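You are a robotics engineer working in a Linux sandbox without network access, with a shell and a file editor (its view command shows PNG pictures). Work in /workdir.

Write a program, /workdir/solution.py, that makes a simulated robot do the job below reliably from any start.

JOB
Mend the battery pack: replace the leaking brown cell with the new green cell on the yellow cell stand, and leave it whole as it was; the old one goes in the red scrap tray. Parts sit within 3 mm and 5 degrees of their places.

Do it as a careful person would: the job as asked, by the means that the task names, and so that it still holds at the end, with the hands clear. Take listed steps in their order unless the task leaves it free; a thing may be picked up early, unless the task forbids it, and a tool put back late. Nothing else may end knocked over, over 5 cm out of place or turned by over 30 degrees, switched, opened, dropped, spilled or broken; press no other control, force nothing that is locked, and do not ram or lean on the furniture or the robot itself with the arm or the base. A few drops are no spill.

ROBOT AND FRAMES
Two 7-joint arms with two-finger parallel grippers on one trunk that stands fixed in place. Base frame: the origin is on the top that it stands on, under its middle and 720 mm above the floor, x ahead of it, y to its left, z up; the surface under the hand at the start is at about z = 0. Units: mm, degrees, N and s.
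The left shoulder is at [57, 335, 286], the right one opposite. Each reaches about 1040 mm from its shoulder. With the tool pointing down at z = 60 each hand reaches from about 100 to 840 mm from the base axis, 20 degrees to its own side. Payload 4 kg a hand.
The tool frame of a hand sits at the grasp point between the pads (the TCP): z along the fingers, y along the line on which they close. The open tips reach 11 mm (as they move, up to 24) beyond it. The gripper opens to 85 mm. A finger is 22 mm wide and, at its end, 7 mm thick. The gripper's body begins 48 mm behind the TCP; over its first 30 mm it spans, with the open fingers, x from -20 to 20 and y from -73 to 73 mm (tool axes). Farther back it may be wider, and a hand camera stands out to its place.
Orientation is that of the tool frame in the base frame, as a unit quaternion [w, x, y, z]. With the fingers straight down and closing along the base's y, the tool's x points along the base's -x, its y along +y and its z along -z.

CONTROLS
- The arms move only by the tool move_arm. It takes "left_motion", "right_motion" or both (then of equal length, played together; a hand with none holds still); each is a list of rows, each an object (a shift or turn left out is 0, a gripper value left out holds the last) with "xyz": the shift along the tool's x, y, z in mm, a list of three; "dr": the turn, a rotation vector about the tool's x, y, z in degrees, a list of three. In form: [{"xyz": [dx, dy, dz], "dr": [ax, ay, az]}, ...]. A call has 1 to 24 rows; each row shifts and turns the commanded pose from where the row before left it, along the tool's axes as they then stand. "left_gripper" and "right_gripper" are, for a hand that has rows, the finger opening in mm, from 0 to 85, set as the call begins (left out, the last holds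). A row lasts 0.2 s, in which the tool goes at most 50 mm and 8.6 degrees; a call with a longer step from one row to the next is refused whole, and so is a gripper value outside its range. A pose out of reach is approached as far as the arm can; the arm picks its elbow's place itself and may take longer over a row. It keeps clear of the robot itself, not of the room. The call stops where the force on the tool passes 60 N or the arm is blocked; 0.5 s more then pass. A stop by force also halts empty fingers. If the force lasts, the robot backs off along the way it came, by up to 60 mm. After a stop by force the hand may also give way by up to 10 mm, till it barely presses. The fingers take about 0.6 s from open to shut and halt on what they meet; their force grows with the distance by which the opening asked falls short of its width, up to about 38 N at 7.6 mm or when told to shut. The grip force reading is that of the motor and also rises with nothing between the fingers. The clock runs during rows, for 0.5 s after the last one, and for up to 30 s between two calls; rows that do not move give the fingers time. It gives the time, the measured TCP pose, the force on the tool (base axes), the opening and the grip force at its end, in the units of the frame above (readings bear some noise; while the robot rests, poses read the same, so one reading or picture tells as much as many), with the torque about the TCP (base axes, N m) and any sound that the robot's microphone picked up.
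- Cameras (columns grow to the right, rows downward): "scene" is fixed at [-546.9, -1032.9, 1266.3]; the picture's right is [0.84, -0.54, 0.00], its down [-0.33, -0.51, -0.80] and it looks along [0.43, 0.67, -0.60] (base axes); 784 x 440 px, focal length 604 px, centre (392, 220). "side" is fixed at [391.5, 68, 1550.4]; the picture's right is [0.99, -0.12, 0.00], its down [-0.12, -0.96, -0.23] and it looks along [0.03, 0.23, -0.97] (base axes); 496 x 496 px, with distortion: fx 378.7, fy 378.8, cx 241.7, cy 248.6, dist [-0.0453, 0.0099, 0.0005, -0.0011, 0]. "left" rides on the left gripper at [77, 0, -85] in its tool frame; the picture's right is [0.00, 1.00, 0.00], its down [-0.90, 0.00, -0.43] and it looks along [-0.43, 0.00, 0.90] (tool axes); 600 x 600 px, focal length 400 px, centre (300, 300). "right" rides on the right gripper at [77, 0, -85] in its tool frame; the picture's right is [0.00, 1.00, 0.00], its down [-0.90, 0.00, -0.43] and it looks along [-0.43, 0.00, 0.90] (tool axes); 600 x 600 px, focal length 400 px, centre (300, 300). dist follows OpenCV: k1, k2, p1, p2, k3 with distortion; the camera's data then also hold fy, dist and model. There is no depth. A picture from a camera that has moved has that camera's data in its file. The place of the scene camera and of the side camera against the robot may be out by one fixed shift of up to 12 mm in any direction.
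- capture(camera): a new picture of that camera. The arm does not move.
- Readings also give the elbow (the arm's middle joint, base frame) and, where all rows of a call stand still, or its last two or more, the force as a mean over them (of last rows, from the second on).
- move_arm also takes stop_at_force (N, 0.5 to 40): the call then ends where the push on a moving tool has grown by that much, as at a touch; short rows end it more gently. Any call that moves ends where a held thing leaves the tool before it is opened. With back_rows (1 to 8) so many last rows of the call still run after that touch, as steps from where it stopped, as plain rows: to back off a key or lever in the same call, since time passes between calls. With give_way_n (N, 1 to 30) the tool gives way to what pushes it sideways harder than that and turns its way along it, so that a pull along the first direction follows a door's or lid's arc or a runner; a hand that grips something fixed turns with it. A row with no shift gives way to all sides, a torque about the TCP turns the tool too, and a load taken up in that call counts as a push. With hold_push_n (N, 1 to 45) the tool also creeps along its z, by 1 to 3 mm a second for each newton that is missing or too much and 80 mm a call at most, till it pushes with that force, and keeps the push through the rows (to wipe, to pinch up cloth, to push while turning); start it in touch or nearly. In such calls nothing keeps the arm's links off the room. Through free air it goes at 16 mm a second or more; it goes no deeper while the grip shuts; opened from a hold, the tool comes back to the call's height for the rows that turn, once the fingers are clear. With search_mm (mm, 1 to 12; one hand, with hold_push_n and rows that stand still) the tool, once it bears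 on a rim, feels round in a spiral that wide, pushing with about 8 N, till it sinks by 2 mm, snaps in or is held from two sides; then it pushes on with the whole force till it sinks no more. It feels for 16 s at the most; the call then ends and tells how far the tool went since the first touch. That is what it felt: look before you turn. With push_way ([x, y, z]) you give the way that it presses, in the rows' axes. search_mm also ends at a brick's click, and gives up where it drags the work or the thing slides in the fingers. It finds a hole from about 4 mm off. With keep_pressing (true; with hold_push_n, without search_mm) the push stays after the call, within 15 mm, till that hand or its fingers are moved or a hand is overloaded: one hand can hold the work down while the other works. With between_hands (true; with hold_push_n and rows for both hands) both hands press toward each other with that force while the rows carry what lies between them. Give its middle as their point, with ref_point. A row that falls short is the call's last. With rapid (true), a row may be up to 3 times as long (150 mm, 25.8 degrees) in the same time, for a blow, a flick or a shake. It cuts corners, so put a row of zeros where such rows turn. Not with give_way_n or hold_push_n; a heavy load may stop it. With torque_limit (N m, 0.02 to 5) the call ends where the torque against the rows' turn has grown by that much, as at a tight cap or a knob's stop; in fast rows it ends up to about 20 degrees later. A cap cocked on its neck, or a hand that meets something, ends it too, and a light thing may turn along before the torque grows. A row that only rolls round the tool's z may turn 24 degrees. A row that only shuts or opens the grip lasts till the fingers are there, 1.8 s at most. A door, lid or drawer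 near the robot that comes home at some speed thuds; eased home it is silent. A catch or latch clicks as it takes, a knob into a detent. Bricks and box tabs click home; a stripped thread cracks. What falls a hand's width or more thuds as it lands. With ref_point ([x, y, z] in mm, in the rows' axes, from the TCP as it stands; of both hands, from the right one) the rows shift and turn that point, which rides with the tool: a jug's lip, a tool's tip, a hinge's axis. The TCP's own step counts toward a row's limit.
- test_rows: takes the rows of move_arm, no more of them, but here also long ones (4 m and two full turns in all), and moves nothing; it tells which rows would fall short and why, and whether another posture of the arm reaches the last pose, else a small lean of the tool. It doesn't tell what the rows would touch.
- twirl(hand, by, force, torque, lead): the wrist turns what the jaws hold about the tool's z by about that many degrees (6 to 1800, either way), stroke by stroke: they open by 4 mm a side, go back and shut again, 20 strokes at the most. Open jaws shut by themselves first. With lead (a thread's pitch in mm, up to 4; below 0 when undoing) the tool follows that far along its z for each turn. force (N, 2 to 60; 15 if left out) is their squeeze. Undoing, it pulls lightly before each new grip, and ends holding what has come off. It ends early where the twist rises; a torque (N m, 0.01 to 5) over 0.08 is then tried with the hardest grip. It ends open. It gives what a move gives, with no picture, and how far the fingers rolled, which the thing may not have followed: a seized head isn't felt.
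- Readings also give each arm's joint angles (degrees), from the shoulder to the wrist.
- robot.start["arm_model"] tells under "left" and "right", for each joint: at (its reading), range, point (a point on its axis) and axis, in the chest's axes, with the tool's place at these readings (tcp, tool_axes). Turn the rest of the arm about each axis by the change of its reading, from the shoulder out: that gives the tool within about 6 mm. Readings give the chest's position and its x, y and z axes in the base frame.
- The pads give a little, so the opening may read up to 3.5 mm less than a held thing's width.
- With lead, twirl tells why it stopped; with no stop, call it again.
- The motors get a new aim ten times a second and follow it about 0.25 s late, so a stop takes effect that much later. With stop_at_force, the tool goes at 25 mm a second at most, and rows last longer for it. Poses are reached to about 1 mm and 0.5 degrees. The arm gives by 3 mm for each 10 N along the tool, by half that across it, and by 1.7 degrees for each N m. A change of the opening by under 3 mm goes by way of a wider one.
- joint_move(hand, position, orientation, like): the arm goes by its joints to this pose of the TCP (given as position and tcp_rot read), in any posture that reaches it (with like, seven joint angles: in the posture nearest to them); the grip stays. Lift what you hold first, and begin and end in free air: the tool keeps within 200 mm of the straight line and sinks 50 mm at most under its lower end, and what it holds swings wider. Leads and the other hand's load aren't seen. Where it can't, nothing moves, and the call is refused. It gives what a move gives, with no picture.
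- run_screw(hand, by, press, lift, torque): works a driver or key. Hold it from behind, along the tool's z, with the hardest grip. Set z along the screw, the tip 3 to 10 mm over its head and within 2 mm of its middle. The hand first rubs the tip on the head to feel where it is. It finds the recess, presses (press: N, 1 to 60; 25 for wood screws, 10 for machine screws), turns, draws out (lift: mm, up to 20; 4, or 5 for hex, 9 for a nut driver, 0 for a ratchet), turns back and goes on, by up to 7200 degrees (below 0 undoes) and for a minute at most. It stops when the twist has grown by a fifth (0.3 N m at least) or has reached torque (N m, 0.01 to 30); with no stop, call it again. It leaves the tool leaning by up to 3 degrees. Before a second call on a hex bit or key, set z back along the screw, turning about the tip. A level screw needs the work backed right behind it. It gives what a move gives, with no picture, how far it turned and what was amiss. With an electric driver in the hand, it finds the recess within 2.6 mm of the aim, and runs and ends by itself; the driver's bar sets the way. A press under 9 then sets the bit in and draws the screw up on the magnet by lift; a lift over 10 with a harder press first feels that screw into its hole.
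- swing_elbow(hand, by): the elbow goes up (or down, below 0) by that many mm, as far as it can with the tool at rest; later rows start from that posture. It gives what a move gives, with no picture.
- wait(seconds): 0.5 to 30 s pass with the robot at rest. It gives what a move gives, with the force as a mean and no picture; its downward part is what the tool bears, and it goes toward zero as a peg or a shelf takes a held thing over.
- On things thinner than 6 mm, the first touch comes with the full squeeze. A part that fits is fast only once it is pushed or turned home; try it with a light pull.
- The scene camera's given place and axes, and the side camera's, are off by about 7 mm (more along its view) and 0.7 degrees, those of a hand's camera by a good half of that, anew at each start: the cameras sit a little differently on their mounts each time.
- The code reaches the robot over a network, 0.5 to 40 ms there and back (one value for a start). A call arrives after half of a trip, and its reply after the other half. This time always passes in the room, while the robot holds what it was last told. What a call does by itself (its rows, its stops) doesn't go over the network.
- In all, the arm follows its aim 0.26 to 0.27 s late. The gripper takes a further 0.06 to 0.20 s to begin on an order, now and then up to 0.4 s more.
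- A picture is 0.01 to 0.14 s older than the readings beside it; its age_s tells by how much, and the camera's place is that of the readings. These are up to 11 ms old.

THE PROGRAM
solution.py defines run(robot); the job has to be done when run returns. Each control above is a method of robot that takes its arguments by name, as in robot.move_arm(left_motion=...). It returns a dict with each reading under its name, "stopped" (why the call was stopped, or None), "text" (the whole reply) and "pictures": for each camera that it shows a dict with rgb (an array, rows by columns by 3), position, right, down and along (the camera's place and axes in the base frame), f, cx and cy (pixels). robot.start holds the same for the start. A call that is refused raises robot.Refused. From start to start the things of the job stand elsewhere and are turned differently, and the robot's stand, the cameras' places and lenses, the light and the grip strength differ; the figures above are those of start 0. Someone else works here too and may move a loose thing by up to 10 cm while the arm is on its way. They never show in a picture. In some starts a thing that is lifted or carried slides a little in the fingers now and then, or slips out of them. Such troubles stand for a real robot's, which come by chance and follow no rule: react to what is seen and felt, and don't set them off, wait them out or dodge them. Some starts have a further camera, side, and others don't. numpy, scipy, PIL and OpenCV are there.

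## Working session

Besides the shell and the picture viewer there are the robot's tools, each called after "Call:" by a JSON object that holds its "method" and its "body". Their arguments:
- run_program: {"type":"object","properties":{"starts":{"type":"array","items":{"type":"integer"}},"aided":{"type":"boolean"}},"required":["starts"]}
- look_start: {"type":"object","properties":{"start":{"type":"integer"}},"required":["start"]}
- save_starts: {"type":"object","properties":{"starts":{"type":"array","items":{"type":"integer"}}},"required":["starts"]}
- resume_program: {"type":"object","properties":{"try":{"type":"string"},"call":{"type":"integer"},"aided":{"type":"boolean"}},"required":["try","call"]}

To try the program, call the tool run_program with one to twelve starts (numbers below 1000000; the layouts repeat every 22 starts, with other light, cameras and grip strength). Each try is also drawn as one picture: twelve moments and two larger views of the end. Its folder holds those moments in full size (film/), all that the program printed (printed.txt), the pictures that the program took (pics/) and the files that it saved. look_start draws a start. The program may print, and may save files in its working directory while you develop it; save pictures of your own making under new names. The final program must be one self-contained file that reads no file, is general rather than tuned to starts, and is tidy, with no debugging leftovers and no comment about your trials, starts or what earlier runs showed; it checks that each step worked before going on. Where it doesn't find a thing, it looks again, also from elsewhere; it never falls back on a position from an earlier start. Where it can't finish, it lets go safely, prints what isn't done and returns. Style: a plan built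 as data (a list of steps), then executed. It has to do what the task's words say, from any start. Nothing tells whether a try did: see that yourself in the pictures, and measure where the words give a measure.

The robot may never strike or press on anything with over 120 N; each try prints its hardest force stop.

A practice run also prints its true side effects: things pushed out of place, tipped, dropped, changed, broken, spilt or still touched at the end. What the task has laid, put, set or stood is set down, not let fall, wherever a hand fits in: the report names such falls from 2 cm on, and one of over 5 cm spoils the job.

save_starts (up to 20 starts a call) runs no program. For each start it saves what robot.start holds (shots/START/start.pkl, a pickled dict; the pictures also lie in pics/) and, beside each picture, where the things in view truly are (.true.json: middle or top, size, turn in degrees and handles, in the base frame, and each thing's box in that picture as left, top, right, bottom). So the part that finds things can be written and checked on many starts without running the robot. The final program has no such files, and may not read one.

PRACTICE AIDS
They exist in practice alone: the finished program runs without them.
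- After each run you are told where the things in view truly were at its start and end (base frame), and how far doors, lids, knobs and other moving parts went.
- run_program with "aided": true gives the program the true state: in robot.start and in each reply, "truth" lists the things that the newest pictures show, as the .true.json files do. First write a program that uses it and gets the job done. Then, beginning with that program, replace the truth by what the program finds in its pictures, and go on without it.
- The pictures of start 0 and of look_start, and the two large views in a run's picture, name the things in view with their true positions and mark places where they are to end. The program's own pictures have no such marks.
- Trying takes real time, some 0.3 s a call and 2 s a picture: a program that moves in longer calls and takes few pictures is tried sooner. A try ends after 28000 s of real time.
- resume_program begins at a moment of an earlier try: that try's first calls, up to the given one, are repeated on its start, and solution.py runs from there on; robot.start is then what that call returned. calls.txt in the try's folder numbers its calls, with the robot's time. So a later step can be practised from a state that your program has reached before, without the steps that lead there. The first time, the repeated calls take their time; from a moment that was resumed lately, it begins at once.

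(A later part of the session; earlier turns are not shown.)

```bash
cd /workdir && cat src/p4*
```

```text
# ---------------------------------------------------------------- moving

SWINGS = np.array([-50, -30, -15, 0, 15, 30, 50])
TOUCH = 3.5
BLOCKED = 1e4
BENCH = np.array([(-85, -500), (750, 440)])
SCATTERS = [(50, 30), (60, 90), (120, 50), (100, 150), (220, 80), (350, 100), (150, 120), (300, 200), (80, 40), (400, 150)]
IN_FINGERS = np.array([5, 0.3, 5, 0.3, 6, 0.3])
SLIDES = [(0, 0, 0), (0, 7, 0), (0, 14, 0), (-7, 3, 0), (7, 3, 0), (0, 3, -9), (0, 3, 9), (0, 8, -25), (0, 8, 25)]    # x, z, tilt


def nearest(solids, points):
    return np.min([solid(points) for solid in solids], 0)


def above(pose, height):
    return shift(z=height) @ pose


def descents(poses, height):
    """Paths that come straight down to the poses."""
    return np.stack([above(poses, height), poses], 1)


def opening(width):
    return width + 14


def held_as(thing, hold):
    """A cell is round, so its frame is spun till its y lies along the tool's y; if held by its ends, along x."""
    across = hold[1 if abs(hold[1, 2]) < 0.7 else 0]
    return hold @ turn(z=np.degrees(np.arctan2(-across[0], across[1]))) if thing.is_cell else hold


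def exposure(points):
    """How bad a fall from these points would be: from high up, or near the edges of the bench."""
    inside = np.minimum(points[..., :2] - BENCH[0], BENCH[1] - points[..., :2]).min(-1)
    return (points[..., 2] - 90).clip(0) / 25 + (170 - inside).clip(0) / 50


class Roadmap:
    """Postures between a hand's present one and its goal. The legs between them are checked as they are needed."""

    def __init__(self, hand, goal):
        self.hand, self.nodes, self.prices = hand, np.array([hand.q, goal]), np.full((2, 2), np.nan)
        self.ends, self.end_room = self.places(self.nodes), hand.room(self.nodes)

    def places(self, q):
        return self.hand.arm.forward(q)[0][:, :3, 3]

    def tolls(self, q):
        """What a unit of way costs at these postures."""
        if not self.hand.load:
            return np.ones(len(q))
        return 1 + exposure(place(self.hand.arm.forward(q)[0] @ self.hand.hold, self.hand.load.points()).mean(1))

    def grow(self, height, spread, count=40):
        """Adds clear postures that are scattered over the direct way, up to that high above it."""
        hand, chance = self.hand, self.hand.chance
        shares = np.linspace(-0.3, 1.3, count)[:, None].clip(0, 1)
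        q = self.nodes[0] + (self.nodes[1] - self.nodes[0]) * shares
        poses = hand.arm.forward(q)[0]
        poses[::2, :3, 3] = self.ends[0] + (self.ends[1] - self.ends[0]) * shares[::2]
        poses[:, :3, 3] += chance.uniform((-spread, -spread, 0), (spread, spread, height), (count, 3))
        poses[:, :3, :3] = Rotation.from_rotvec(chance.normal(0, spread / 600, (count, 3))).as_matrix() @ poses[:, :3, :3]
        q, reached = hand.arm.follow(q + chance.normal(0, spread / 8, q.shape), poses, 8)
        self.nodes = np.vstack([self.nodes, q[reached & (hand.arm.room(q) > 3) & (hand.room(q) > 8)]])
        self.prices = np.pad(self.prices, (0, len(self.nodes) - len(self.prices)), constant_values=np.nan)

    def price(self, a, b, length):
        """The price of a leg. 20 mm of room are wanted all along; near the ends, what the ends have will do."""
        if self.hand.was_refused(a, b):
            return BLOCKED
        q = np.linspace(a, b, int(norm(a - b) / 2.5) + 3)
        away = norm(self.places(q)[:, None] - self.ends, axis=2)
        wanted = np.minimum(20, (self.end_room - 1 + away / 5).min(1))
        lack = (wanted - self.hand.room(q)).clip(0)
        return BLOCKED if (lack > wanted.clip(0) * 0.7 + 1).any() else 1 + length * self.tolls(q).mean() + lack.max()

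    def lengths(self, nodes):
        places = self.places(nodes)
        return np.abs(nodes[:, None] - nodes).max(2) / 20 + norm(places[:, None] - places, axis=2) / 100

    def cheapest(self, among, neighbours=8):
        """The price and the stops of the best way over these nodes, each leg leading to one of the nearest."""
        nodes, pairs = self.nodes[among], np.ix_(among, among)
        lengths, tolls, prices = self.lengths(nodes), self.tolls(nodes), self.prices[pairs]
        near = lengths.argsort(1).argsort(1) <= neighbours
        hopes = np.where(near | near.T, 1 + lengths * (tolls[:, None] + tolls) / 2, BLOCKED)
        while True:
            totals, before = dijkstra(np.where(np.isnan(prices), hopes, prices), indices=0, return_predecessors=True)
            path = [1]
            while path[0] != 0:
                path.insert(0, before[path[0]])
            unchecked = [(a, b) for a, b in zip(path, path[1:]) if np.isnan(prices[a, b])]
            if not unchecked or totals[1] >= BLOCKED:
                self.prices[pairs] = prices
                return totals[1], among[path]
            for a, b in unchecked:
                prices[a, b] = prices[b, a] = self.price(nodes[a], nodes[b], lengths[a, b])

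    def route(self):
        """Postures by way of which the arm gets to the goal, or None. The longer it seeks, the less choosy it gets."""
        least = 3 + self.lengths(self.nodes)[0, 1] * self.tolls(self.nodes).mean()
        best = self.cheapest(np.arange(2))
        for count, (height, spread) in enumerate(SCATTERS):
            if best[0] < least * (1.1 + 0.15 * count):
                break
            self.grow(height, spread)
            stops = self.cheapest(np.arange(len(self.nodes)))[1]
            best = min(best, self.cheapest(np.r_[0, 1, stops[1:-1]], len(stops)), key=lambda way: way[0])
        return self.nodes[best[1][1:]] if best[0] < BLOCKED else None


class Hand:
    """One arm with its gripper and its camera."""

    def __init__(self, robot, side, obstacles):
        self.robot, self.side, self.obstacles = robot, side, obstacles
        self.arm = Arm(robot.start, side)
        self.other = None
        self.load, self.hold = None, None       # the thing in the fingers, and its pose in the tool frame
        self.width = 0.0                        # of the load between the fingers
        self.goal, self.shunned = None, []      # the posture last made for, and those that led to trouble
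        self.refused = []
        self.chance = np.random.default_rng(0)
        self.read(robot.start)
        self.aim = self.pose
        self.picture = robot.start['pictures'][side]
        self.mount, self.calibrated = mount_of(self.picture, self.pose), False

    def read(self, reply):
        w, x, y, z = reply[self.side + '_tcp_rot']
        self.pose = shift(*reply[self.side + '_position'])
        self.pose[:3, :3] = Rotation.from_quat([x, y, z, w]).as_matrix()
        self.q = np.array(reply[self.side + '_joint angles'])
        self.gap = reply[self.side + '_finger_gap']
        self.force = np.array(reply.get(self.side + '_mean force', reply[self.side + '_ft_force']))
        self.reply = reply

    def look(self):
        """Takes a picture. A load is measured in it, as it may have slid in the fingers, and then masked."""
        picture = self.robot.capture(camera=self.side)['pictures'][self.side]
        view = View(picture, self.pose, self.mount, self.gap, self.calibrated)
        if self.load:
            if self.calibrated:
                self.measure_hold(view)
            view.hide(self.load, self.pose @ self.hold)
        return view

    def measure_hold(self, view):
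        """Takes on a new hold where the picture shows the load clearly elsewhere in the fingers."""
        thing, believed = self.load, self.pose @ self.hold
        steady = fit([view], thing.patches, believed, self.pose, IN_FINGERS / 20, reaches=(4, 3))
        poses = [self.pose @ shift(x, 0, z) @ turn(y=tilt) @ self.hold for x, z, tilt in SLIDES]
        slid = max((fit([view], thing.patches, pose, self.pose, IN_FINGERS) for pose in poses), key=lambda match: match.merit)
        pixels = view.project(place(slid.pose, thing.ends)) - view.project(place(believed, thing.ends))
        if slid.share > 0.45 and slid.merit > 1.25 * steady.merit and norm(pixels, axis=1).max() > 3.5:
            self.hold = held_as(thing, inv(self.pose) @ slid.pose)

    def has_slid(self):
        """Looks whether the load has slid far in the fingers."""
        hold = self.hold
        self.look()
        return self.load.offset(hold, self.hold) > 4

    # ---- planning

    def body(self):
        """The arm as an obstacle to the other one."""
        points = self.arm.forward(self.q[None])[1][0]
        centres, radii = self.arm.spheres(self.q[None], self.gap)
        solids = [rod(points[1], points[3], 56), rod(points[3], points[5], 50), balls(centres[0, 14:], radii[14:])]
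        return solids + ([box(self.pose @ self.hold, *block) for block in self.load.blocks] if self.load else [])

    def clearance(self, q, gap, loaded, alone=False):
        """For each posture, the room left to the table, to the things on it and to the robot itself."""
        centres, radii = self.arm.spheres(q, gap)
        if loaded and self.load:
            points = place(self.arm.forward(q)[0] @ self.hold, self.load.points(25))
            centres, radii = np.hstack([centres, points]), np.r_[radii, np.ones(points.shape[1])]
        things = np.minimum(nearest(self.obstacles(), centres), centres[..., 2] + 1e3 * (radii < 13)) - radii
        arms = nearest([self.other.arm.column] + ([] if alone else self.other.body()), centres)
        arms[:, 8:] = np.minimum(arms[:, 8:], self.arm.column(centres[:, 8:]))
        body = np.minimum(arms - radii.clip(0, 30) / 2, nearest(TRUNK, centres) - (radii - 15).clip(0, 15)) - radii
        return (centres[..., 2] - radii).min(1), things.min(1), body.min(1)

    def options(self, paths, costs, gap, alone=False):
        """Rates the tool paths (n x k poses) with each swing of the elbow.

        Gives the score, the number of the path and the first posture of those that work, the best first.
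        """
        paths = np.asarray(paths)
        spheres = hand_spheres(gap)
        centres = place(paths, spheres[:, :3])
        clear = np.minimum(nearest(self.obstacles(), centres), centres[..., 2] + 1) > spheres[:, 3]
        leans = np.degrees(np.arccos((-paths[:, 0, 2, 2]).clip(-1, 1)))
        number = np.repeat(np.flatnonzero(clear.all((1, 2)) & (leans < 66) & (costs < np.inf)), len(SWINGS))
        swing = np.resize(SWINGS, len(number))
        scores = -(costs + leans ** 2 / 300)[number] - np.abs(swing) / 12
        if not len(number):
            return scores, number, np.zeros((0, 7))
        first = q = self.arm.postures(paths[number, 0], swing)[0]
        worst = np.full((3, len(q)), np.inf)
        for stage in range(paths.shape[1]):
            q, reached = self.arm.follow(q, paths[number, stage], 4)
            room = self.arm.room(q)
            able = reached & (room > 3)
            if able.any():
                _, things, body = self.clearance(q[able], gap, stage == 0, alone)
                worst[:, able] = np.minimum(worst[:, able], [things, body, room[able]])
            able &= (worst > 0).all(0)
            q, first, number, scores, worst = q[able], first[able], number[able], scores[able], worst[:, able]
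            if not len(q):
                break
        scores = scores + worst[0].clip(0, 15) + worst[1].clip(0, 25) + worst[2].clip(0, 20)
        for posture in self.shunned:
            scores -= (25 - norm(first - posture, axis=1) / 2).clip(0)
        order = np.argsort(-scores)
        return scores[order], number[order], first[order]

    def ease(self, paths, gap):
        """For each path, its best score with the other arm out of the way."""
        scores, numbers, _ = self.options(paths, 0, gap, alone=True)
        ease = np.full(len(paths), -np.inf)
        np.maximum.at(ease, numbers, scores)
        return ease

    def best(self, paths, costs, gap):
        """The score, the number and the first posture of the best path; near ones are preferred."""
        scores, numbers, postures = self.options(paths, costs, gap)
        if not len(scores):
            return -np.inf, None, None
        scores = scores - norm(postures - self.q, axis=1) / 25
        return scores.max(), numbers[scores.argmax()], postures[scores.argmax()]

    def room(self, q):
        return np.min(self.clearance(q, self.gap, True), 0)

    # ---- doing

    def balk(self, why):
        self.aim = self.pose
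        return Trouble(f'the {self.side} arm {why}')

    def note(self, reply):
        """Takes in the reply to a move, and sees that the load is still there."""
        self.read(reply)
        if self.reply['stopped']:
            self.aim = self.pose
        if self.load and (self.gap < self.width - 5 or 'left the tool' in (reply['stopped'] or '')):
            thing, self.load = self.load, None
            thing.last_pose = self.pose @ self.hold
            raise self.balk(f'has lost the {thing.name}')

    def arrived(self, goal):
        distance, angle = apart(self.pose, goal)
        if self.reply['stopped'] or distance > 5 or angle > 3:
            raise self.balk(f'stopped {distance:.0f} mm short')

    def was_refused(self, a, b):
        """Whether the way from one posture to another leads by a posture to which the arm would not go."""
        q = np.linspace(a, b, 30)[3:]
        return any(norm(q - posture, axis=1).min() < 10 for posture in self.refused)

    def hop(self, q):
        """Goes by the joints to a posture nearby. Tells whether the arm would."""
        pose = self.arm.forward(q[None])[0][0]
        x, y, z, w = Rotation.from_matrix(pose[:3, :3]).as_quat().tolist()
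        try:
            self.note(self.robot.joint_move(hand=self.side, position=pose[:3, 3].tolist(), orientation=[w, x, y, z],
                                            like=q.tolist()))
        except self.robot.Refused:
            self.refused.append(q)
            return False
        self.arrived(pose)
        self.aim = shift(*(pose - self.pose)[:3, 3]) @ self.pose
        return True

    def travel(self, goal):
        """Goes through free air to the posture, in hops short enough to stay on the planned route."""
        self.goal, self.refused = goal, []
        while len(self.refused) < 4:
            stops = Roadmap(self, goal).route()
            if stops is None:
                break
            hops = [np.linspace(a, b, int(np.max(np.abs(b - a) / ([40] * 6 + [120]))) + 2)[1:]
                    for a, b in zip([self.q, *stops], stops)]
            if all(self.hop(q) for q in np.vstack(hops)):
                return
        raise NoWay(f'the {self.side} arm finds no clear way')

    def approach(self, paths, costs, gap, what):
        """Travels to the beginning of the best of these paths, and tells which it is."""
        _, number, posture = self.best(paths, costs, gap)
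        if number is None:
            raise Trouble(f'the {self.side} hand cannot reach {what}')
        self.travel(posture)
        return number

    def look_at(self, points, poses, costs):
        """Takes a picture from that one of the poses which shows the points best."""
        camera = Camera(self.picture, np.eye(4), self.mount, self.gap)
        if self.load:
            camera.hide(self.load, self.hold)
        shown = camera.read(camera.free, camera.project(place(inv(poses), points))).mean(1)
        self.approach(poses[:, None], costs + 100 * (1 - shown), self.gap, 'a place to look from')
        return self.look()

    def rows(self, rows, **options):
        try:
            self.note(self.robot.move_arm(**{self.side + '_motion': rows}, **options))
        except self.robot.Refused as refusal:
            raise self.balk(f'refuses: {refusal}') from refusal

    def straight(self, goal, step, **options):
        """Moves the tool along a straight line, so many mm a row. Tells whether it was stopped."""
        distance, angle = apart(self.aim, goal)
        count = int(max(distance / step, angle / 3)) + 1
        way, twist = (inv(self.aim) @ goal)[:3, 3] / count, turn_of(inv(self.aim) @ goal) / count
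        rows = [{'xyz': (way @ turn(*twist * row)[:3, :3]).tolist(), 'dr': twist.tolist()} for row in range(count)]
        for first in range(0, count, 24):
            self.rows(rows[first:first + 24], **options)
            if self.reply['stopped']:
                return True
        self.aim = goal
        return False

    def line(self, goal, step=10):
        self.straight(goal, step)
        self.arrived(goal)

    def feel(self, goal, step=2, force=TOUCH):
        """Moves towards the goal till the tool touches something. Tells whether it did."""
        touched = self.straight(goal, step, stop_at_force=force)
        if not touched:
            self.arrived(goal)
        return touched

    def back_off(self, height):
        """Goes straight up towards that height, as far as the rest of the robot leaves room."""
        poses = np.array([above(self.pose, lift) for lift in np.arange(0, max(height - self.pose[2, 3], 1), 10)])
        q, reached = self.arm.follow([self.q] * len(poses), poses)
        room = self.clearance(q, self.gap, True)[2]
        steps = np.cumprod(reached & (room > min(room[0], 10) - 3)).sum()
        if steps > 1:
            self.aim = self.pose
            self.straight(poses[steps - 1], 4, stop_at_force=15)
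            self.aim = self.pose

    def weight(self):
        """What the tool bears, as a mean."""
        self.rows([{'xyz': [0, 0, 0]}] * 5)
        return -self.force[2]

    def bearing(self):
        """Presses lightly on what the load has met, and tells from the torque above which point that is."""
        self.straight(above(self.aim, -1.5), 1)
        push = max(-self.weight(), 2)
        return self.pose[:3, 3] + np.cross((0, 0, 1000), self.reply[self.side + '_ft_torque']) / push

    def fingers(self, gap):
        self.rows([{'xyz': [0, 0, 0]}], **{self.side + '_gripper': gap})

    def grasp(self, thing, pose, tool, width):
        """Feels its way to the tool pose and shuts the fingers on the thing, which is at that pose."""
        if self.feel(tool, 4, 5):
            if apart(self.pose, tool)[0] > 5:
                raise Trouble(f'the fingers met something on their way to the {thing.name}')
            self.line(above(self.aim, 2))
        self.fingers(0)
        gap = self.gap
        if abs(gap - width) > 3.5:
            self.fingers(opening(width))
            raise Trouble(f'the fingers shut to {gap:.0f} mm instead of on the {thing.name}')
        miss = inv(self.pose) @ tool
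        centred = shift(miss[0, 3], 0, miss[2, 3]) @ turn(y=turn_of(miss)[1]) @ inv(tool) @ pose
        self.load, self.hold, self.width, thing.pose = thing, held_as(thing, centred), width, None

    def lift(self, height):
        """Lifts the load straight up. If it slides in the fingers, or jams, the hand sets it straight again."""
        start = self.aim @ self.hold
        for _ in range(4):
            jammed = self.feel(above(start, height) @ inv(self.hold), 4, 5)
            self.look()
            pose = self.pose @ self.hold
            if jammed:
                self.line(above(start, (pose - start)[2, 3]) @ inv(self.hold), 1)
            elif self.load.offset(pose, above(start, height)) < 7:
                return
        raise Trouble(f'the {self.load.name} does not come free')

    def release(self):
        thing, self.load = self.load, None
        thing.last_pose = self.pose @ self.hold
        self.fingers(opening(self.width))
```

```bash
cd /workdir && sed -n 1,440p src/p5*
```

```text
# ---------------------------------------------------------------- grasps and places

HOVER = 45
OVER_PACK = 92
WITHIN_REACH = (240, -80, 0)
MEETING_POINTS = lattice((220, -240, 150), (340, 120, 220), 120)


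def hung(yaw, lean=0.0, roll=0.0):
    """Fingers down, the camera towards the yaw; the hand leans that way by lean, and to its left by roll."""
    return turn(z=yaw + 180) @ turn(y=-lean) @ turn(x=roll) @ FINGERS_DOWN


def pinch(lean, floor, middle):
    """A leaning tool whose finger tips stay above floor, and whose pads cross the z axis at the height middle."""
    tips = floor + 11 * abs(np.sin(np.radians(lean)))
    return shift(z=middle) @ hung(0, lean) @ shift(z=(middle - tips) / np.cos(np.radians(lean)) - 24)


def approaches(tools, distance):
    """Paths that come down to the tool poses as steeply as the plane between the fingers allows."""
    across = tools[:, :3, 1]
    back, paths = (0, 0, 1) - across * across[:, 2:], np.stack([tools, tools], 1)
    paths[:, 0, :3, 3] += distance * back / norm(back, axis=1, keepdims=True)
    return paths


def stands(pose):
    return bool(pose[2, 2] > 0.5)


@dataclass
class Grasp:
    cost: float
    width: float
    tools: np.ndarray   # poses of the tool, which all hold the thing alike


def grasps(thing, pose):
    """Ways to take the thing at that pose."""
    if not stands(pose):
        return list(grasps_of_fallen(thing, pose))
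    if thing.name == 'cover':
        ways = [(abs(lean) / 5 + abs(x) / 5 + 3 * higher, 42, [flat(x, 0, yaw, higher) @ pinch(lean, 33, 48)])
                for yaw in (0, 180) for lean in (0, -12, 12, -24, 24, -36) for x in (0, -20, 20, -36, 36)
                for higher in (0, 8)[:2 - thing.fitted]]
    elif thing.name == 'board':
        ways = [(abs(lean) / 2 + cost, width, [turn(z=yaw + spun) @ pinch(lean, 3.5, 10)])
                for cost, width, yaw in ((0, 16, 0), (30, 26, 90)) for spun in (0, 180) for lean in (0, -12, 12, 24)]
    else:
        ways = [(abs(lean) / 5, 18, turned(pinch(lean, 39 - abs(lean) / 6, 55), 180 if thing.fitted else 20))
                for lean in (0, -13, 13, -25, 25)]    # leaning more, the pads would catch the next cell too
    return [Grasp(cost, width, pose @ np.array(tools)) for cost, width, tools in ways]


def grasps_of_fallen(thing, pose):
    for cost, point, line, width, depth in thing.grips:
        line = pose[:3, :3] @ line
        if abs(line[2]) < 0.75:
            for yaw, lean in itertools.product((0, 180), (0, -20, 20, -35, 35, -45, 45, -55, 55)):
                tool = frame_at(place(pose, [point])[0], line) @ turn(z=yaw) @ pinch(lean, -depth, 0)
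                yield Grasp(cost + abs(lean) / 8, width, tool[None] @ shift(z=24 - tip_reach(width)))


def takeovers(thing, hold, width):
    """Poses, in the frame of the tool that holds the thing, in which the other tool can take it by its top; with costs."""
    giver, taker = hand_spheres(opening(width)), hand_spheres(opening(thing.width))
    for grasp in grasps(thing, UPRIGHT):
        for tool in hold @ grasp.tools:
            centres = place(np.array([tool, tool @ shift(z=-HOVER)]), taker[:, :3])
            room = (balls(giver[:, :3], giver[:, 3])(centres) - taker[:, 3]).min()
            if room > 4 and tool[2, 2] > -0.58 and grasp.width == thing.width:
                yield tool, grasp.cost + max(15 - room, 0) + 30 * max(-tool[2, 2], 0)


def nose_presses(pack):
    """Poses of a shut hand whose tips just touch the nose of the pack, with their costs."""
    poses, costs = [], []
    for yaw, lean, roll in itertools.product(range(-80, 81, 20), (20, 32, 44, 56), range(0, 360, 30)):
        tool = hung(yaw, lean) @ turn(z=roll)
        corners = place(tool, lattice((-11, -7, 24), (11, 7, 24)))
        lowest = corners[corners[:, 2] < corners[:, 2].min() + 1].mean(0)
        poses.append(pack.pose @ NOSE_TOP @ shift(*-lowest) @ tool)
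        costs.append(lean ** 2 / 200 + abs(yaw) / 20)
    return np.array(poses), np.array(costs)


def clear_shifts(thing, surroundings):
    """Level shifts that bring the thing into the open without running into anything, each with its cost."""
    points, ends = place(thing.pose, thing.points(12)), place(thing.pose, thing.ends)
    heading = np.degrees(np.arctan2(*(ends[1] - ends[0])[1::-1]))
    lengths = np.arange(0, 201, 4)
    for slant in range(0, 360, 30):
        shifts = lengths[:, None] * turn(z=heading + slant)[:3, 0]
        rooms = np.array([solid(points + shifts[:, None]).min(1) for solid in surroundings])
        clear = np.cumprod((rooms > rooms[:, :1].clip(None, 0) - 1.4).all(0)) > 0
        costs = (45 - rooms.min(0)).clip(0) + lengths / 10 + norm(points.mean(0) + shifts - WITHIN_REACH, axis=1) / 8
        for shortest, longest in ((24, 70), (70, 130), (130, 200)):
            able = np.flatnonzero(clear & (lengths >= shortest) & (lengths <= longest))
            if len(able):
                yield shifts[able[costs[able].argmin()]], costs[able].min() + 15 * (slant % 90 > 0)


def pushes(thing, by):
    """Paths of a shut hand that give the thing this shift, each with its cost."""
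    middle, way, spheres = thing.middle(thing.pose), by / norm(by), hand_spheres(0)
    for yaw, lean, roll in itertools.product(range(0, 360, 45), (0, -20, 20, -40), (0, -20, 20)):
        tools = np.tile(hung(np.degrees(np.arctan2(way[1], way[0])) + yaw, lean, roll), (40, 1, 1))
        tips = place(tools[0], lattice((-11, -7, 24), (11, 7, 24)))
        tools[:, :3, 3] = (*middle[:2] - tips.mean(0)[:2], max(middle[2] - 12, 3) - tips[:, 2].min())
        tools[:, :3, 3] -= np.arange(160, 0, -4)[:, None] * way
        room = (nearest(thing.solids(), place(tools, spheres[:, :3])) - spheres[:, 3]).min(1)
        line = [shift(*(by + 5 * way) * share) @ tools[max((room < 3).argmax() - 1, 0)] for share in np.linspace(0, 1, 4)]
        yield [above(line[0], HOVER), *line, above(line[-1], HOVER)], 10 * (yaw % 90 > 0)


@dataclass
class Places:
    """Poses to one of which a thing is to go, what each costs, and from how high it is lowered."""
    poses: np.ndarray
    costs: np.ndarray = 0.0
    rise: float = HOVER

    def paths(self, hold):
        return descents(self.poses @ inv(hold), self.rise)


def tray_places(tray):
    """Places for a cell on the floor of the tray, the flatter the cheaper."""
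    poses, costs = [], []
    for yaw, x, side in itertools.product((0, 20, 40, 140, 160, 180, 200, 220, 320, 340), (0, -9, 9), (0, 180)):
        spot = tray.pose @ flat(x, 0, yaw, TRAY_FLOOR)
        for tilt in (90, 80, 70, 62):
            poses.append(spot @ shift(x=-CELL_LENGTH / 2) @ turn(y=tilt) @ shift(x=-9) @ turn(z=side))
            costs.append((90 - tilt) / 3 + abs(x) / 4 + 6 * abs(np.sin(np.radians(yaw))))
        poses.append(spot @ turn(z=side / 2))
        costs.append(50 + abs(x) / 4)
    return Places(np.array(poses), np.array(costs))


def seat_places(pack, thing):
    poses = [pack.pose @ thing.seat @ turn(z=yaw) for yaw in ((0, 180) if thing.is_cell else (0,))]
    return Places(np.array(poses), rise=OVER_PACK - thing.seat[2, 3])


# ---------------------------------------------------------------- the bench

BEYOND_BENCH = [box(UPRIGHT, (-500, -900, 0), (900, -500, 70)), box(UPRIGHT, (-500, -900, 0), (900, -590, 200)),
                box(UPRIGHT, (-500, 500, 0), (900, 900, 200)), box(UPRIGHT, (-900, -900, 0), (-180, 900, 900))]
ANY_THING = box(UPRIGHT, (*BENCH[0], 0), (*BENCH[1], 110))
ANY_LEAFLET = box(UPRIGHT, (280, -250, 0), (600, 470, 280))
LOOKOUTS = [    # x, y, yaw
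    (190, 70, 180), (220, -160, 180), (230, 190, 90), (130, -60, 100), (330, -220, 0), (250, -400, 0), (560, -300, 0)]
RESTS = {'left': (380, 640, 400), 'right': (380, -430, 380)}
ON_TABLE = np.array([20, 20, 0, 0, 0, 20.0])
NEAR_TABLE = np.array([20, 20, 3, 0, 0, 20.0])
PERCHED = np.array([20, 20, 20, 15, 15, 15.0])
ON_PACK = np.array([5, 5, 3, 2, 2, 5.0])
IN_WELL = np.array([1, 1, 1, 0, 0, 0.0])
MOUNT_SLACK = np.array([3, 3, 5, 0.3, 0.3, 0.3])
LOOSE_PARTS = ('cover', 'board', 'new cell')
GRID = 5


class Bench:
    """The two hands and what is known of the things before them."""

    def __init__(self, robot):
        self.things = make_things()
        self.pack = self.things['pack']
        self.ignored = None     # a thing that does not count as an obstacle for now
        self.left, self.right = Hand(robot, 'left', self.obstacles), Hand(robot, 'right', self.obstacles)
        self.left.other, self.right.other = self.right, self.left
        self.fixtures = TRUNK + [self.left.arm.column, self.right.arm.column]
        self.grid = np.dstack(np.meshgrid(*[np.arange(a, b, GRID) for a, b in zip(*BENCH)], 0.0, indexing='ij'))
        self.bare = np.zeros(self.grid.shape[:2], bool)
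        self.set_fitted(self.things['cover'], True)

    def set_fitted(self, thing, fitted):
        thing.fitted, thing.pose = fitted, None
        dress(self.pack, self.things['cover'], self.things['board'])

    def pose_of(self, thing):
        return self.pack.pose @ thing.seat if thing.fitted else thing.pose

    def has_seat(self, thing):
        return thing.seat is not None and self.pack.pose is not None

    def holder_of(self, thing):
        return next((hand for hand in (self.left, self.right) if hand.load is thing), None)

    def lost(self):
        return [thing for thing in self.things.values()
                if thing.pose is None and not thing.fitted and not self.holder_of(thing)]

    def others(self, thing):
        """All other things whose places are known."""
        return [other for other in self.things.values() if other is not thing and other.pose is not None]

    def surroundings(self, thing):
        return [solid for other in self.others(thing) for solid in other.solids()] + BEYOND_BENCH

    def obstacles(self):
        """The things that are known, and all the room that a lost one may take up."""
        lost = self.lost()
        return self.surroundings(self.ignored) + [ANY_THING] * bool(lost) + [ANY_LEAFLET] * (self.things['leaflet'] in lost)

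    @contextlib.contextmanager
    def ignoring(self, thing):
        self.ignored = thing
        try:
            yield
        finally:
            self.ignored = None

    def rest(self, hand):
        if norm(hand.pose[:3, 3] - RESTS[hand.side]) > 20:
            poses = np.array([shift(*RESTS[hand.side]) @ hung(yaw) for yaw in range(0, 360, 30)])
            hand.approach(poses[:, None], 0, hand.gap, 'its resting place')

    # ---- finding things

    @staticmethod
    def match(thing, view, pose):
        """The thing on the table near that pose; a camera that is not calibrated may see it too high or too low."""
        match = fit([view], thing.patches, pose, shift(*pose[:3, 3]), ON_TABLE if view.calibrated else NEAR_TABLE)
        match.pose[2, 3] = pose[2, 3]
        return match

    def matches_on_pack(self, thing, view):
        """The part in its seat, or caught above it."""
        if not self.has_seat(thing) or (thing.is_cell and self.things['old cell'].fitted):
            return []
        seat = self.pack.pose @ thing.seat
        if thing.is_cell:
            return [fit([view], thing.patches[-1:], seat, seat, IN_WELL, reaches=(8, 4, 3))]
        return [fit([view], thing.patches, pose, pose, ON_PACK) for pose in (above(seat, z) for z in (0, 10, 25, 40))]

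    @staticmethod
    def matches_perched(thing, view, usable):
        """A part that has come to rest on something, at any height and tilt. Its outline says little about its roll."""
        def fits(poses):
            return [fit([view], thing.patches, pose, shift(*thing.middle(pose)), PERCHED, reaches=(24, 16, 8, 4, 3))
                    for pose in poses]

        matches = fits(view.guesses(thing, usable, perched=True))
        for _ in range(2 if matches and not thing.is_cell else 0):
            pose, middle = max(matches, key=lambda match: match.merit).pose, shift(*thing.middle(UPRIGHT))
            matches += fits(pose @ middle @ turn(x=roll) @ inv(middle) for roll in range(0, 360, 30))
        return [match for match in matches
                if match.share > (0.7 if thing.is_cell else 0.55) and thing.is_perched(match.pose)]

    @staticmethod
    def matches_in_depth(thing, view):
        """A part that lies near where it was last seen, at the height and tilt on which both pictures agree."""
        for twin in thing.twins(thing.pose):
            pose = fit([view, thing.view], thing.patches, twin, shift(*twin[:3, 3]), PERCHED / 4).pose
            match = fit([view], thing.patches, pose, pose, 0, reaches=(3,))
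            if match.share > 0.55 and thing.bottom(pose) > -4:
                yield match

    def usable(self, thing, view):
        """The pixels in which to look for the thing: the bench, but for the trunk and other things of its colour."""
        colour = thing.colours[0]
        alike = [place(other.pose, other.points(20)) for other in self.others(thing) if colour in other.colours]
        bench = view.paint([lattice((*BENCH[0], 0), (*BENCH[1], 0), 30)])
        return view.free & bench & ~view.paint(alike + TRUNK_PIECES * (colour == 'dark'))

    def search(self, thing, view, least=0):
        """The best match of the thing, where it should be or else elsewhere, that has at least so many points."""
        def best():
            return max((match for match in matches if match.share > 0.45 and match.count >= max(least, thing.least)),
                       default=None, key=lambda match: match.merit * (1 + 0.25 * thing.likeness(match.pose)))

        def settled():
            return best() and best().share > 0.8

        believed = thing.pose if thing.width else thing.last_pose
        matches = [] if believed is None else [self.match(thing, view, believed)]
        if not settled():
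            usable = self.usable(thing, view)
            matches += [self.match(thing, view, pose) for pose in view.guesses(thing, usable)]
            matches += [match for match in self.matches_on_pack(thing, view) if match.share > 0.6]
            if thing.width and view.calibrated and not settled():
                matches += self.matches_perched(thing, view, usable)
                if believed is not None and thing.view not in (None, view):
                    matches += self.matches_in_depth(thing, view)
        return best()

    def sight(self, thing, view, least=0):
        """Brings what is known of the thing up to date. Tells whether the picture shows it."""
        match = self.search(thing, view, least)
        if match:
            thing.pose, thing.last_pose, thing.view = match.pose, match.pose, view
            if self.has_seat(thing) and thing.offset(match.pose, self.pack.pose @ thing.seat) < 4.5:
                self.set_fitted(thing, True)
        return bool(match)

    def refind(self, thing, view):
        if not self.sight(thing, view, 30):
            thing.pose = None
            raise Trouble(f'the {thing.name} is not where it was')

    def views_of(self, point, distance, yaw, aside=0.0, leans=(0, -12, -25)):
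        """Tool poses that show the point in the upper half of the picture, with their costs."""
        poses, costs = [], []
        for swivel, lean, roll, more in itertools.product((0, -20, 20, -45, 45), leans, (0, -15, 15), (1, 1.25)):
            tool = hung(yaw + swivel, lean, roll)
            seen = place(tool @ self.right.mount, [np.multiply((aside, -0.15, 1), distance * more)])[0]
            poses.append(shift(*(point - seen)) @ tool)
            costs.append(abs(swivel) / 5 + abs(lean + 12) / 6 + abs(roll) / 3 + (more - 1) * 30)
        return np.array(poses), np.array(costs)

    def close_up(self, thing, distance=190, yaw=None, aside=0.0):
        points = place(thing.pose, thing.points(20))
        yaw = yaw_of(self.right.pose) if yaw is None else yaw
        return self.right.look_at(points, *self.views_of(points.mean(0), distance, yaw, aside))

    def overview(self, x, y, yaw, distance):
        poses, costs = self.views_of((x, y, 0), distance, yaw)
        view = self.right.look_at(lattice((x - 100, y - 100, 0), (x + 100, y + 100, 0), 50), poses, costs)
        self.bare |= view.read(view.maps['table'] * view.free, view.project(self.grid)) > 0.5
        return view

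    def lookouts(self):
        """Pictures in which to look for lost things: of the places where they last were, then of the whole bench."""
        for thing in self.lost():
            if thing.last_pose is not None:
                yield self.overview(*thing.last_pose[:2, 3], yaw_of(self.right.pose), 350)
        for x, y, yaw in LOOKOUTS:
            yield self.overview(x, y, yaw, 500)

    def survey(self, least=2):
        """Finds all that is lost, with at least so many pictures."""
        self.rest(self.left)
        for count, view in enumerate(self.lookouts(), 1):
            for thing in self.lost():
                self.sight(thing, view)
            if count >= least and not self.lost():
                return
        if [thing.name for thing in self.lost()] != ['stand']:
            raise Trouble('not found: ' + ', '.join(thing.name for thing in self.lost()))
        del self.things['stand']

    def calibrate(self):
        """Finds how the right camera sits on its hand, from pictures of the pack taken all round."""
        pack, hand, views = self.pack, self.right, []
        bearing = np.degrees(np.arctan2(*(pack.pose[:2, 3] - hand.arm.shoulder[:2])[::-1]))
        for distance, yaw, aside in ((260, 90, -0.3), (260, 90, 0.3), (190, 15, 0), (240, -60, 0.3), (240, -60, -0.3)):
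            believed = pack.pose
            views.append(self.close_up(pack, distance, bearing + yaw, aside))
            self.refind(pack, views[-1])
            if len(views) > 1 and apart(believed, pack.pose)[0] > 25:
                raise Trouble('the pack has been moved')
        match = fit(views, pack.patches, pack.pose, pack.pose, ON_TABLE, MOUNT_SLACK, (32, 20, 12, 6, 4, 3))
        if match.share < 0.7:
            raise Trouble('the pictures of the pack do not agree')
        pack.pose = pack.last_pose = match.pose
        hand.mount, hand.calibrated = hand.mount @ match.mount, True
        for thing in self.things.values():
            if thing.view and thing is not pack:
                thing.view.pose, thing.view.calibrated = thing.view.tool @ hand.mount, True
                self.sight(thing, thing.view)

    def check_pack(self, hand):
        """Sees with this hand that the pack is still in its place, which also calibrates the hand's camera roughly."""
        pack, view = self.pack, hand.look()
        seen = self.search(pack, view)
        if not seen or max(np.divide(apart(seen.pose, pack.pose), (5 if hand.calibrated else 15, 4))) > 1:
            pack.pose = None
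            raise Trouble('the pack is not where it was')
        if not hand.calibrated:
            view.pose = shift(*(pack.pose - seen.pose)[:3, 3]) @ view.pose
            fit([view], pack.patches, pack.pose, pack.pose, 0, MOUNT_SLACK * (1, 1, 1, 0.2, 0.2, 0.2), (24, 12, 6, 3))
            hand.mount, hand.calibrated = inv(view.tool) @ view.pose, True

    def inspect(self, name):
        """Sees from close by how a loose part lies, and which way its top faces."""
        thing, hand = self.things[name], self.right

        def facing(cameras):
            """How squarely the cameras face the top, and the underside."""
            poses = np.array([thing.pose, thing.pose @ thing.flip])
            sights = cameras[..., None, :3, 3] - place(poses, thing.mark).mean(1)
            return (sights * poses[:, :3, 2]).sum(-1) / norm(sights, axis=-1)

        def hidden(cameras):
            """What share of the thing lies behind other things."""
            points = place(thing.pose, thing.points(70))
            sights = cameras[:, None, :3, 3] - points
            lines = points + np.arange(12, 150, 12)[:, None, None, None] * sights / norm(sights, axis=-1, keepdims=True)
            return (nearest(self.surroundings(thing) + self.fixtures, lines) < 0).any(0).mean(1)

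        for _ in range(2):
            points = place(thing.pose, thing.points(20))
            distance = 190 if thing.is_cell else 230
            choices = [self.views_of(points.mean(0), distance, yaw, leans=(-12, 10, 25)) for yaw in range(0, 360, 90)]
            poses, costs = (np.concatenate(column) for column in zip(*choices))
            costs += 200 * (0.5 - facing(poses @ hand.mount).max(1)).clip(0) + 200 * hidden(poses @ hand.mount)
            view = hand.look_at(points, poses, costs)
            self.refind(thing, view)
            if thing.fitted:
                return
            if facing(view.pose).max() > 0.3:
                pose = self.match(thing, view, thing.pose @ (UPRIGHT, thing.flip)[facing(view.pose).argmax()]).pose
                if view.share_of('not ' + thing.colours[0], place(pose, thing.mark)) < 0.5:
                    pose = self.match(thing, view, pose @ thing.flip).pose
                thing.pose = thing.last_pose = pose
                return

    def check_seat(self, thing):
        """Sees that the part is in its seat. If it is not, it counts as loose or as lost from now on."""
        view = self.close_up(self.pack, 210)
        self.set_fitted(thing, True)
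        self.sight(self.pack, view)
        self.set_fitted(thing, False)
        self.sight(thing, view)
        if not thing.fitted:
            raise Trouble(f'the {thing.name} is not in its seat')

    def greenness(self):
        """Looks into the open pack. Tells for each well how much more green than brown the rim of its cell is."""
        view = self.close_up(self.pack, 190, yaw_of(self.pack.pose) + 180)
        self.refind(self.pack, view)
        rims = [place(self.pack.pose @ well, drum(8.4, 64.5)) for well in WELLS]
        return np.array([view.share_of('green', rim) - view.share_of('brown', rim) for rim in rims])

    def spot_old_cell(self):
        greenness = self.greenness()
        if np.sort(greenness)[0] > np.sort(greenness)[1] - 0.3:
            raise Trouble('no single cell looks brown')
        self.things['old cell'].seat = self.things['new cell'].seat = WELLS[greenness.argmin()]

    def check_cells(self):
        if self.greenness().min() < 0.2:
            raise Trouble('a well holds no green cell')

    def free_places(self, thing, near):
```

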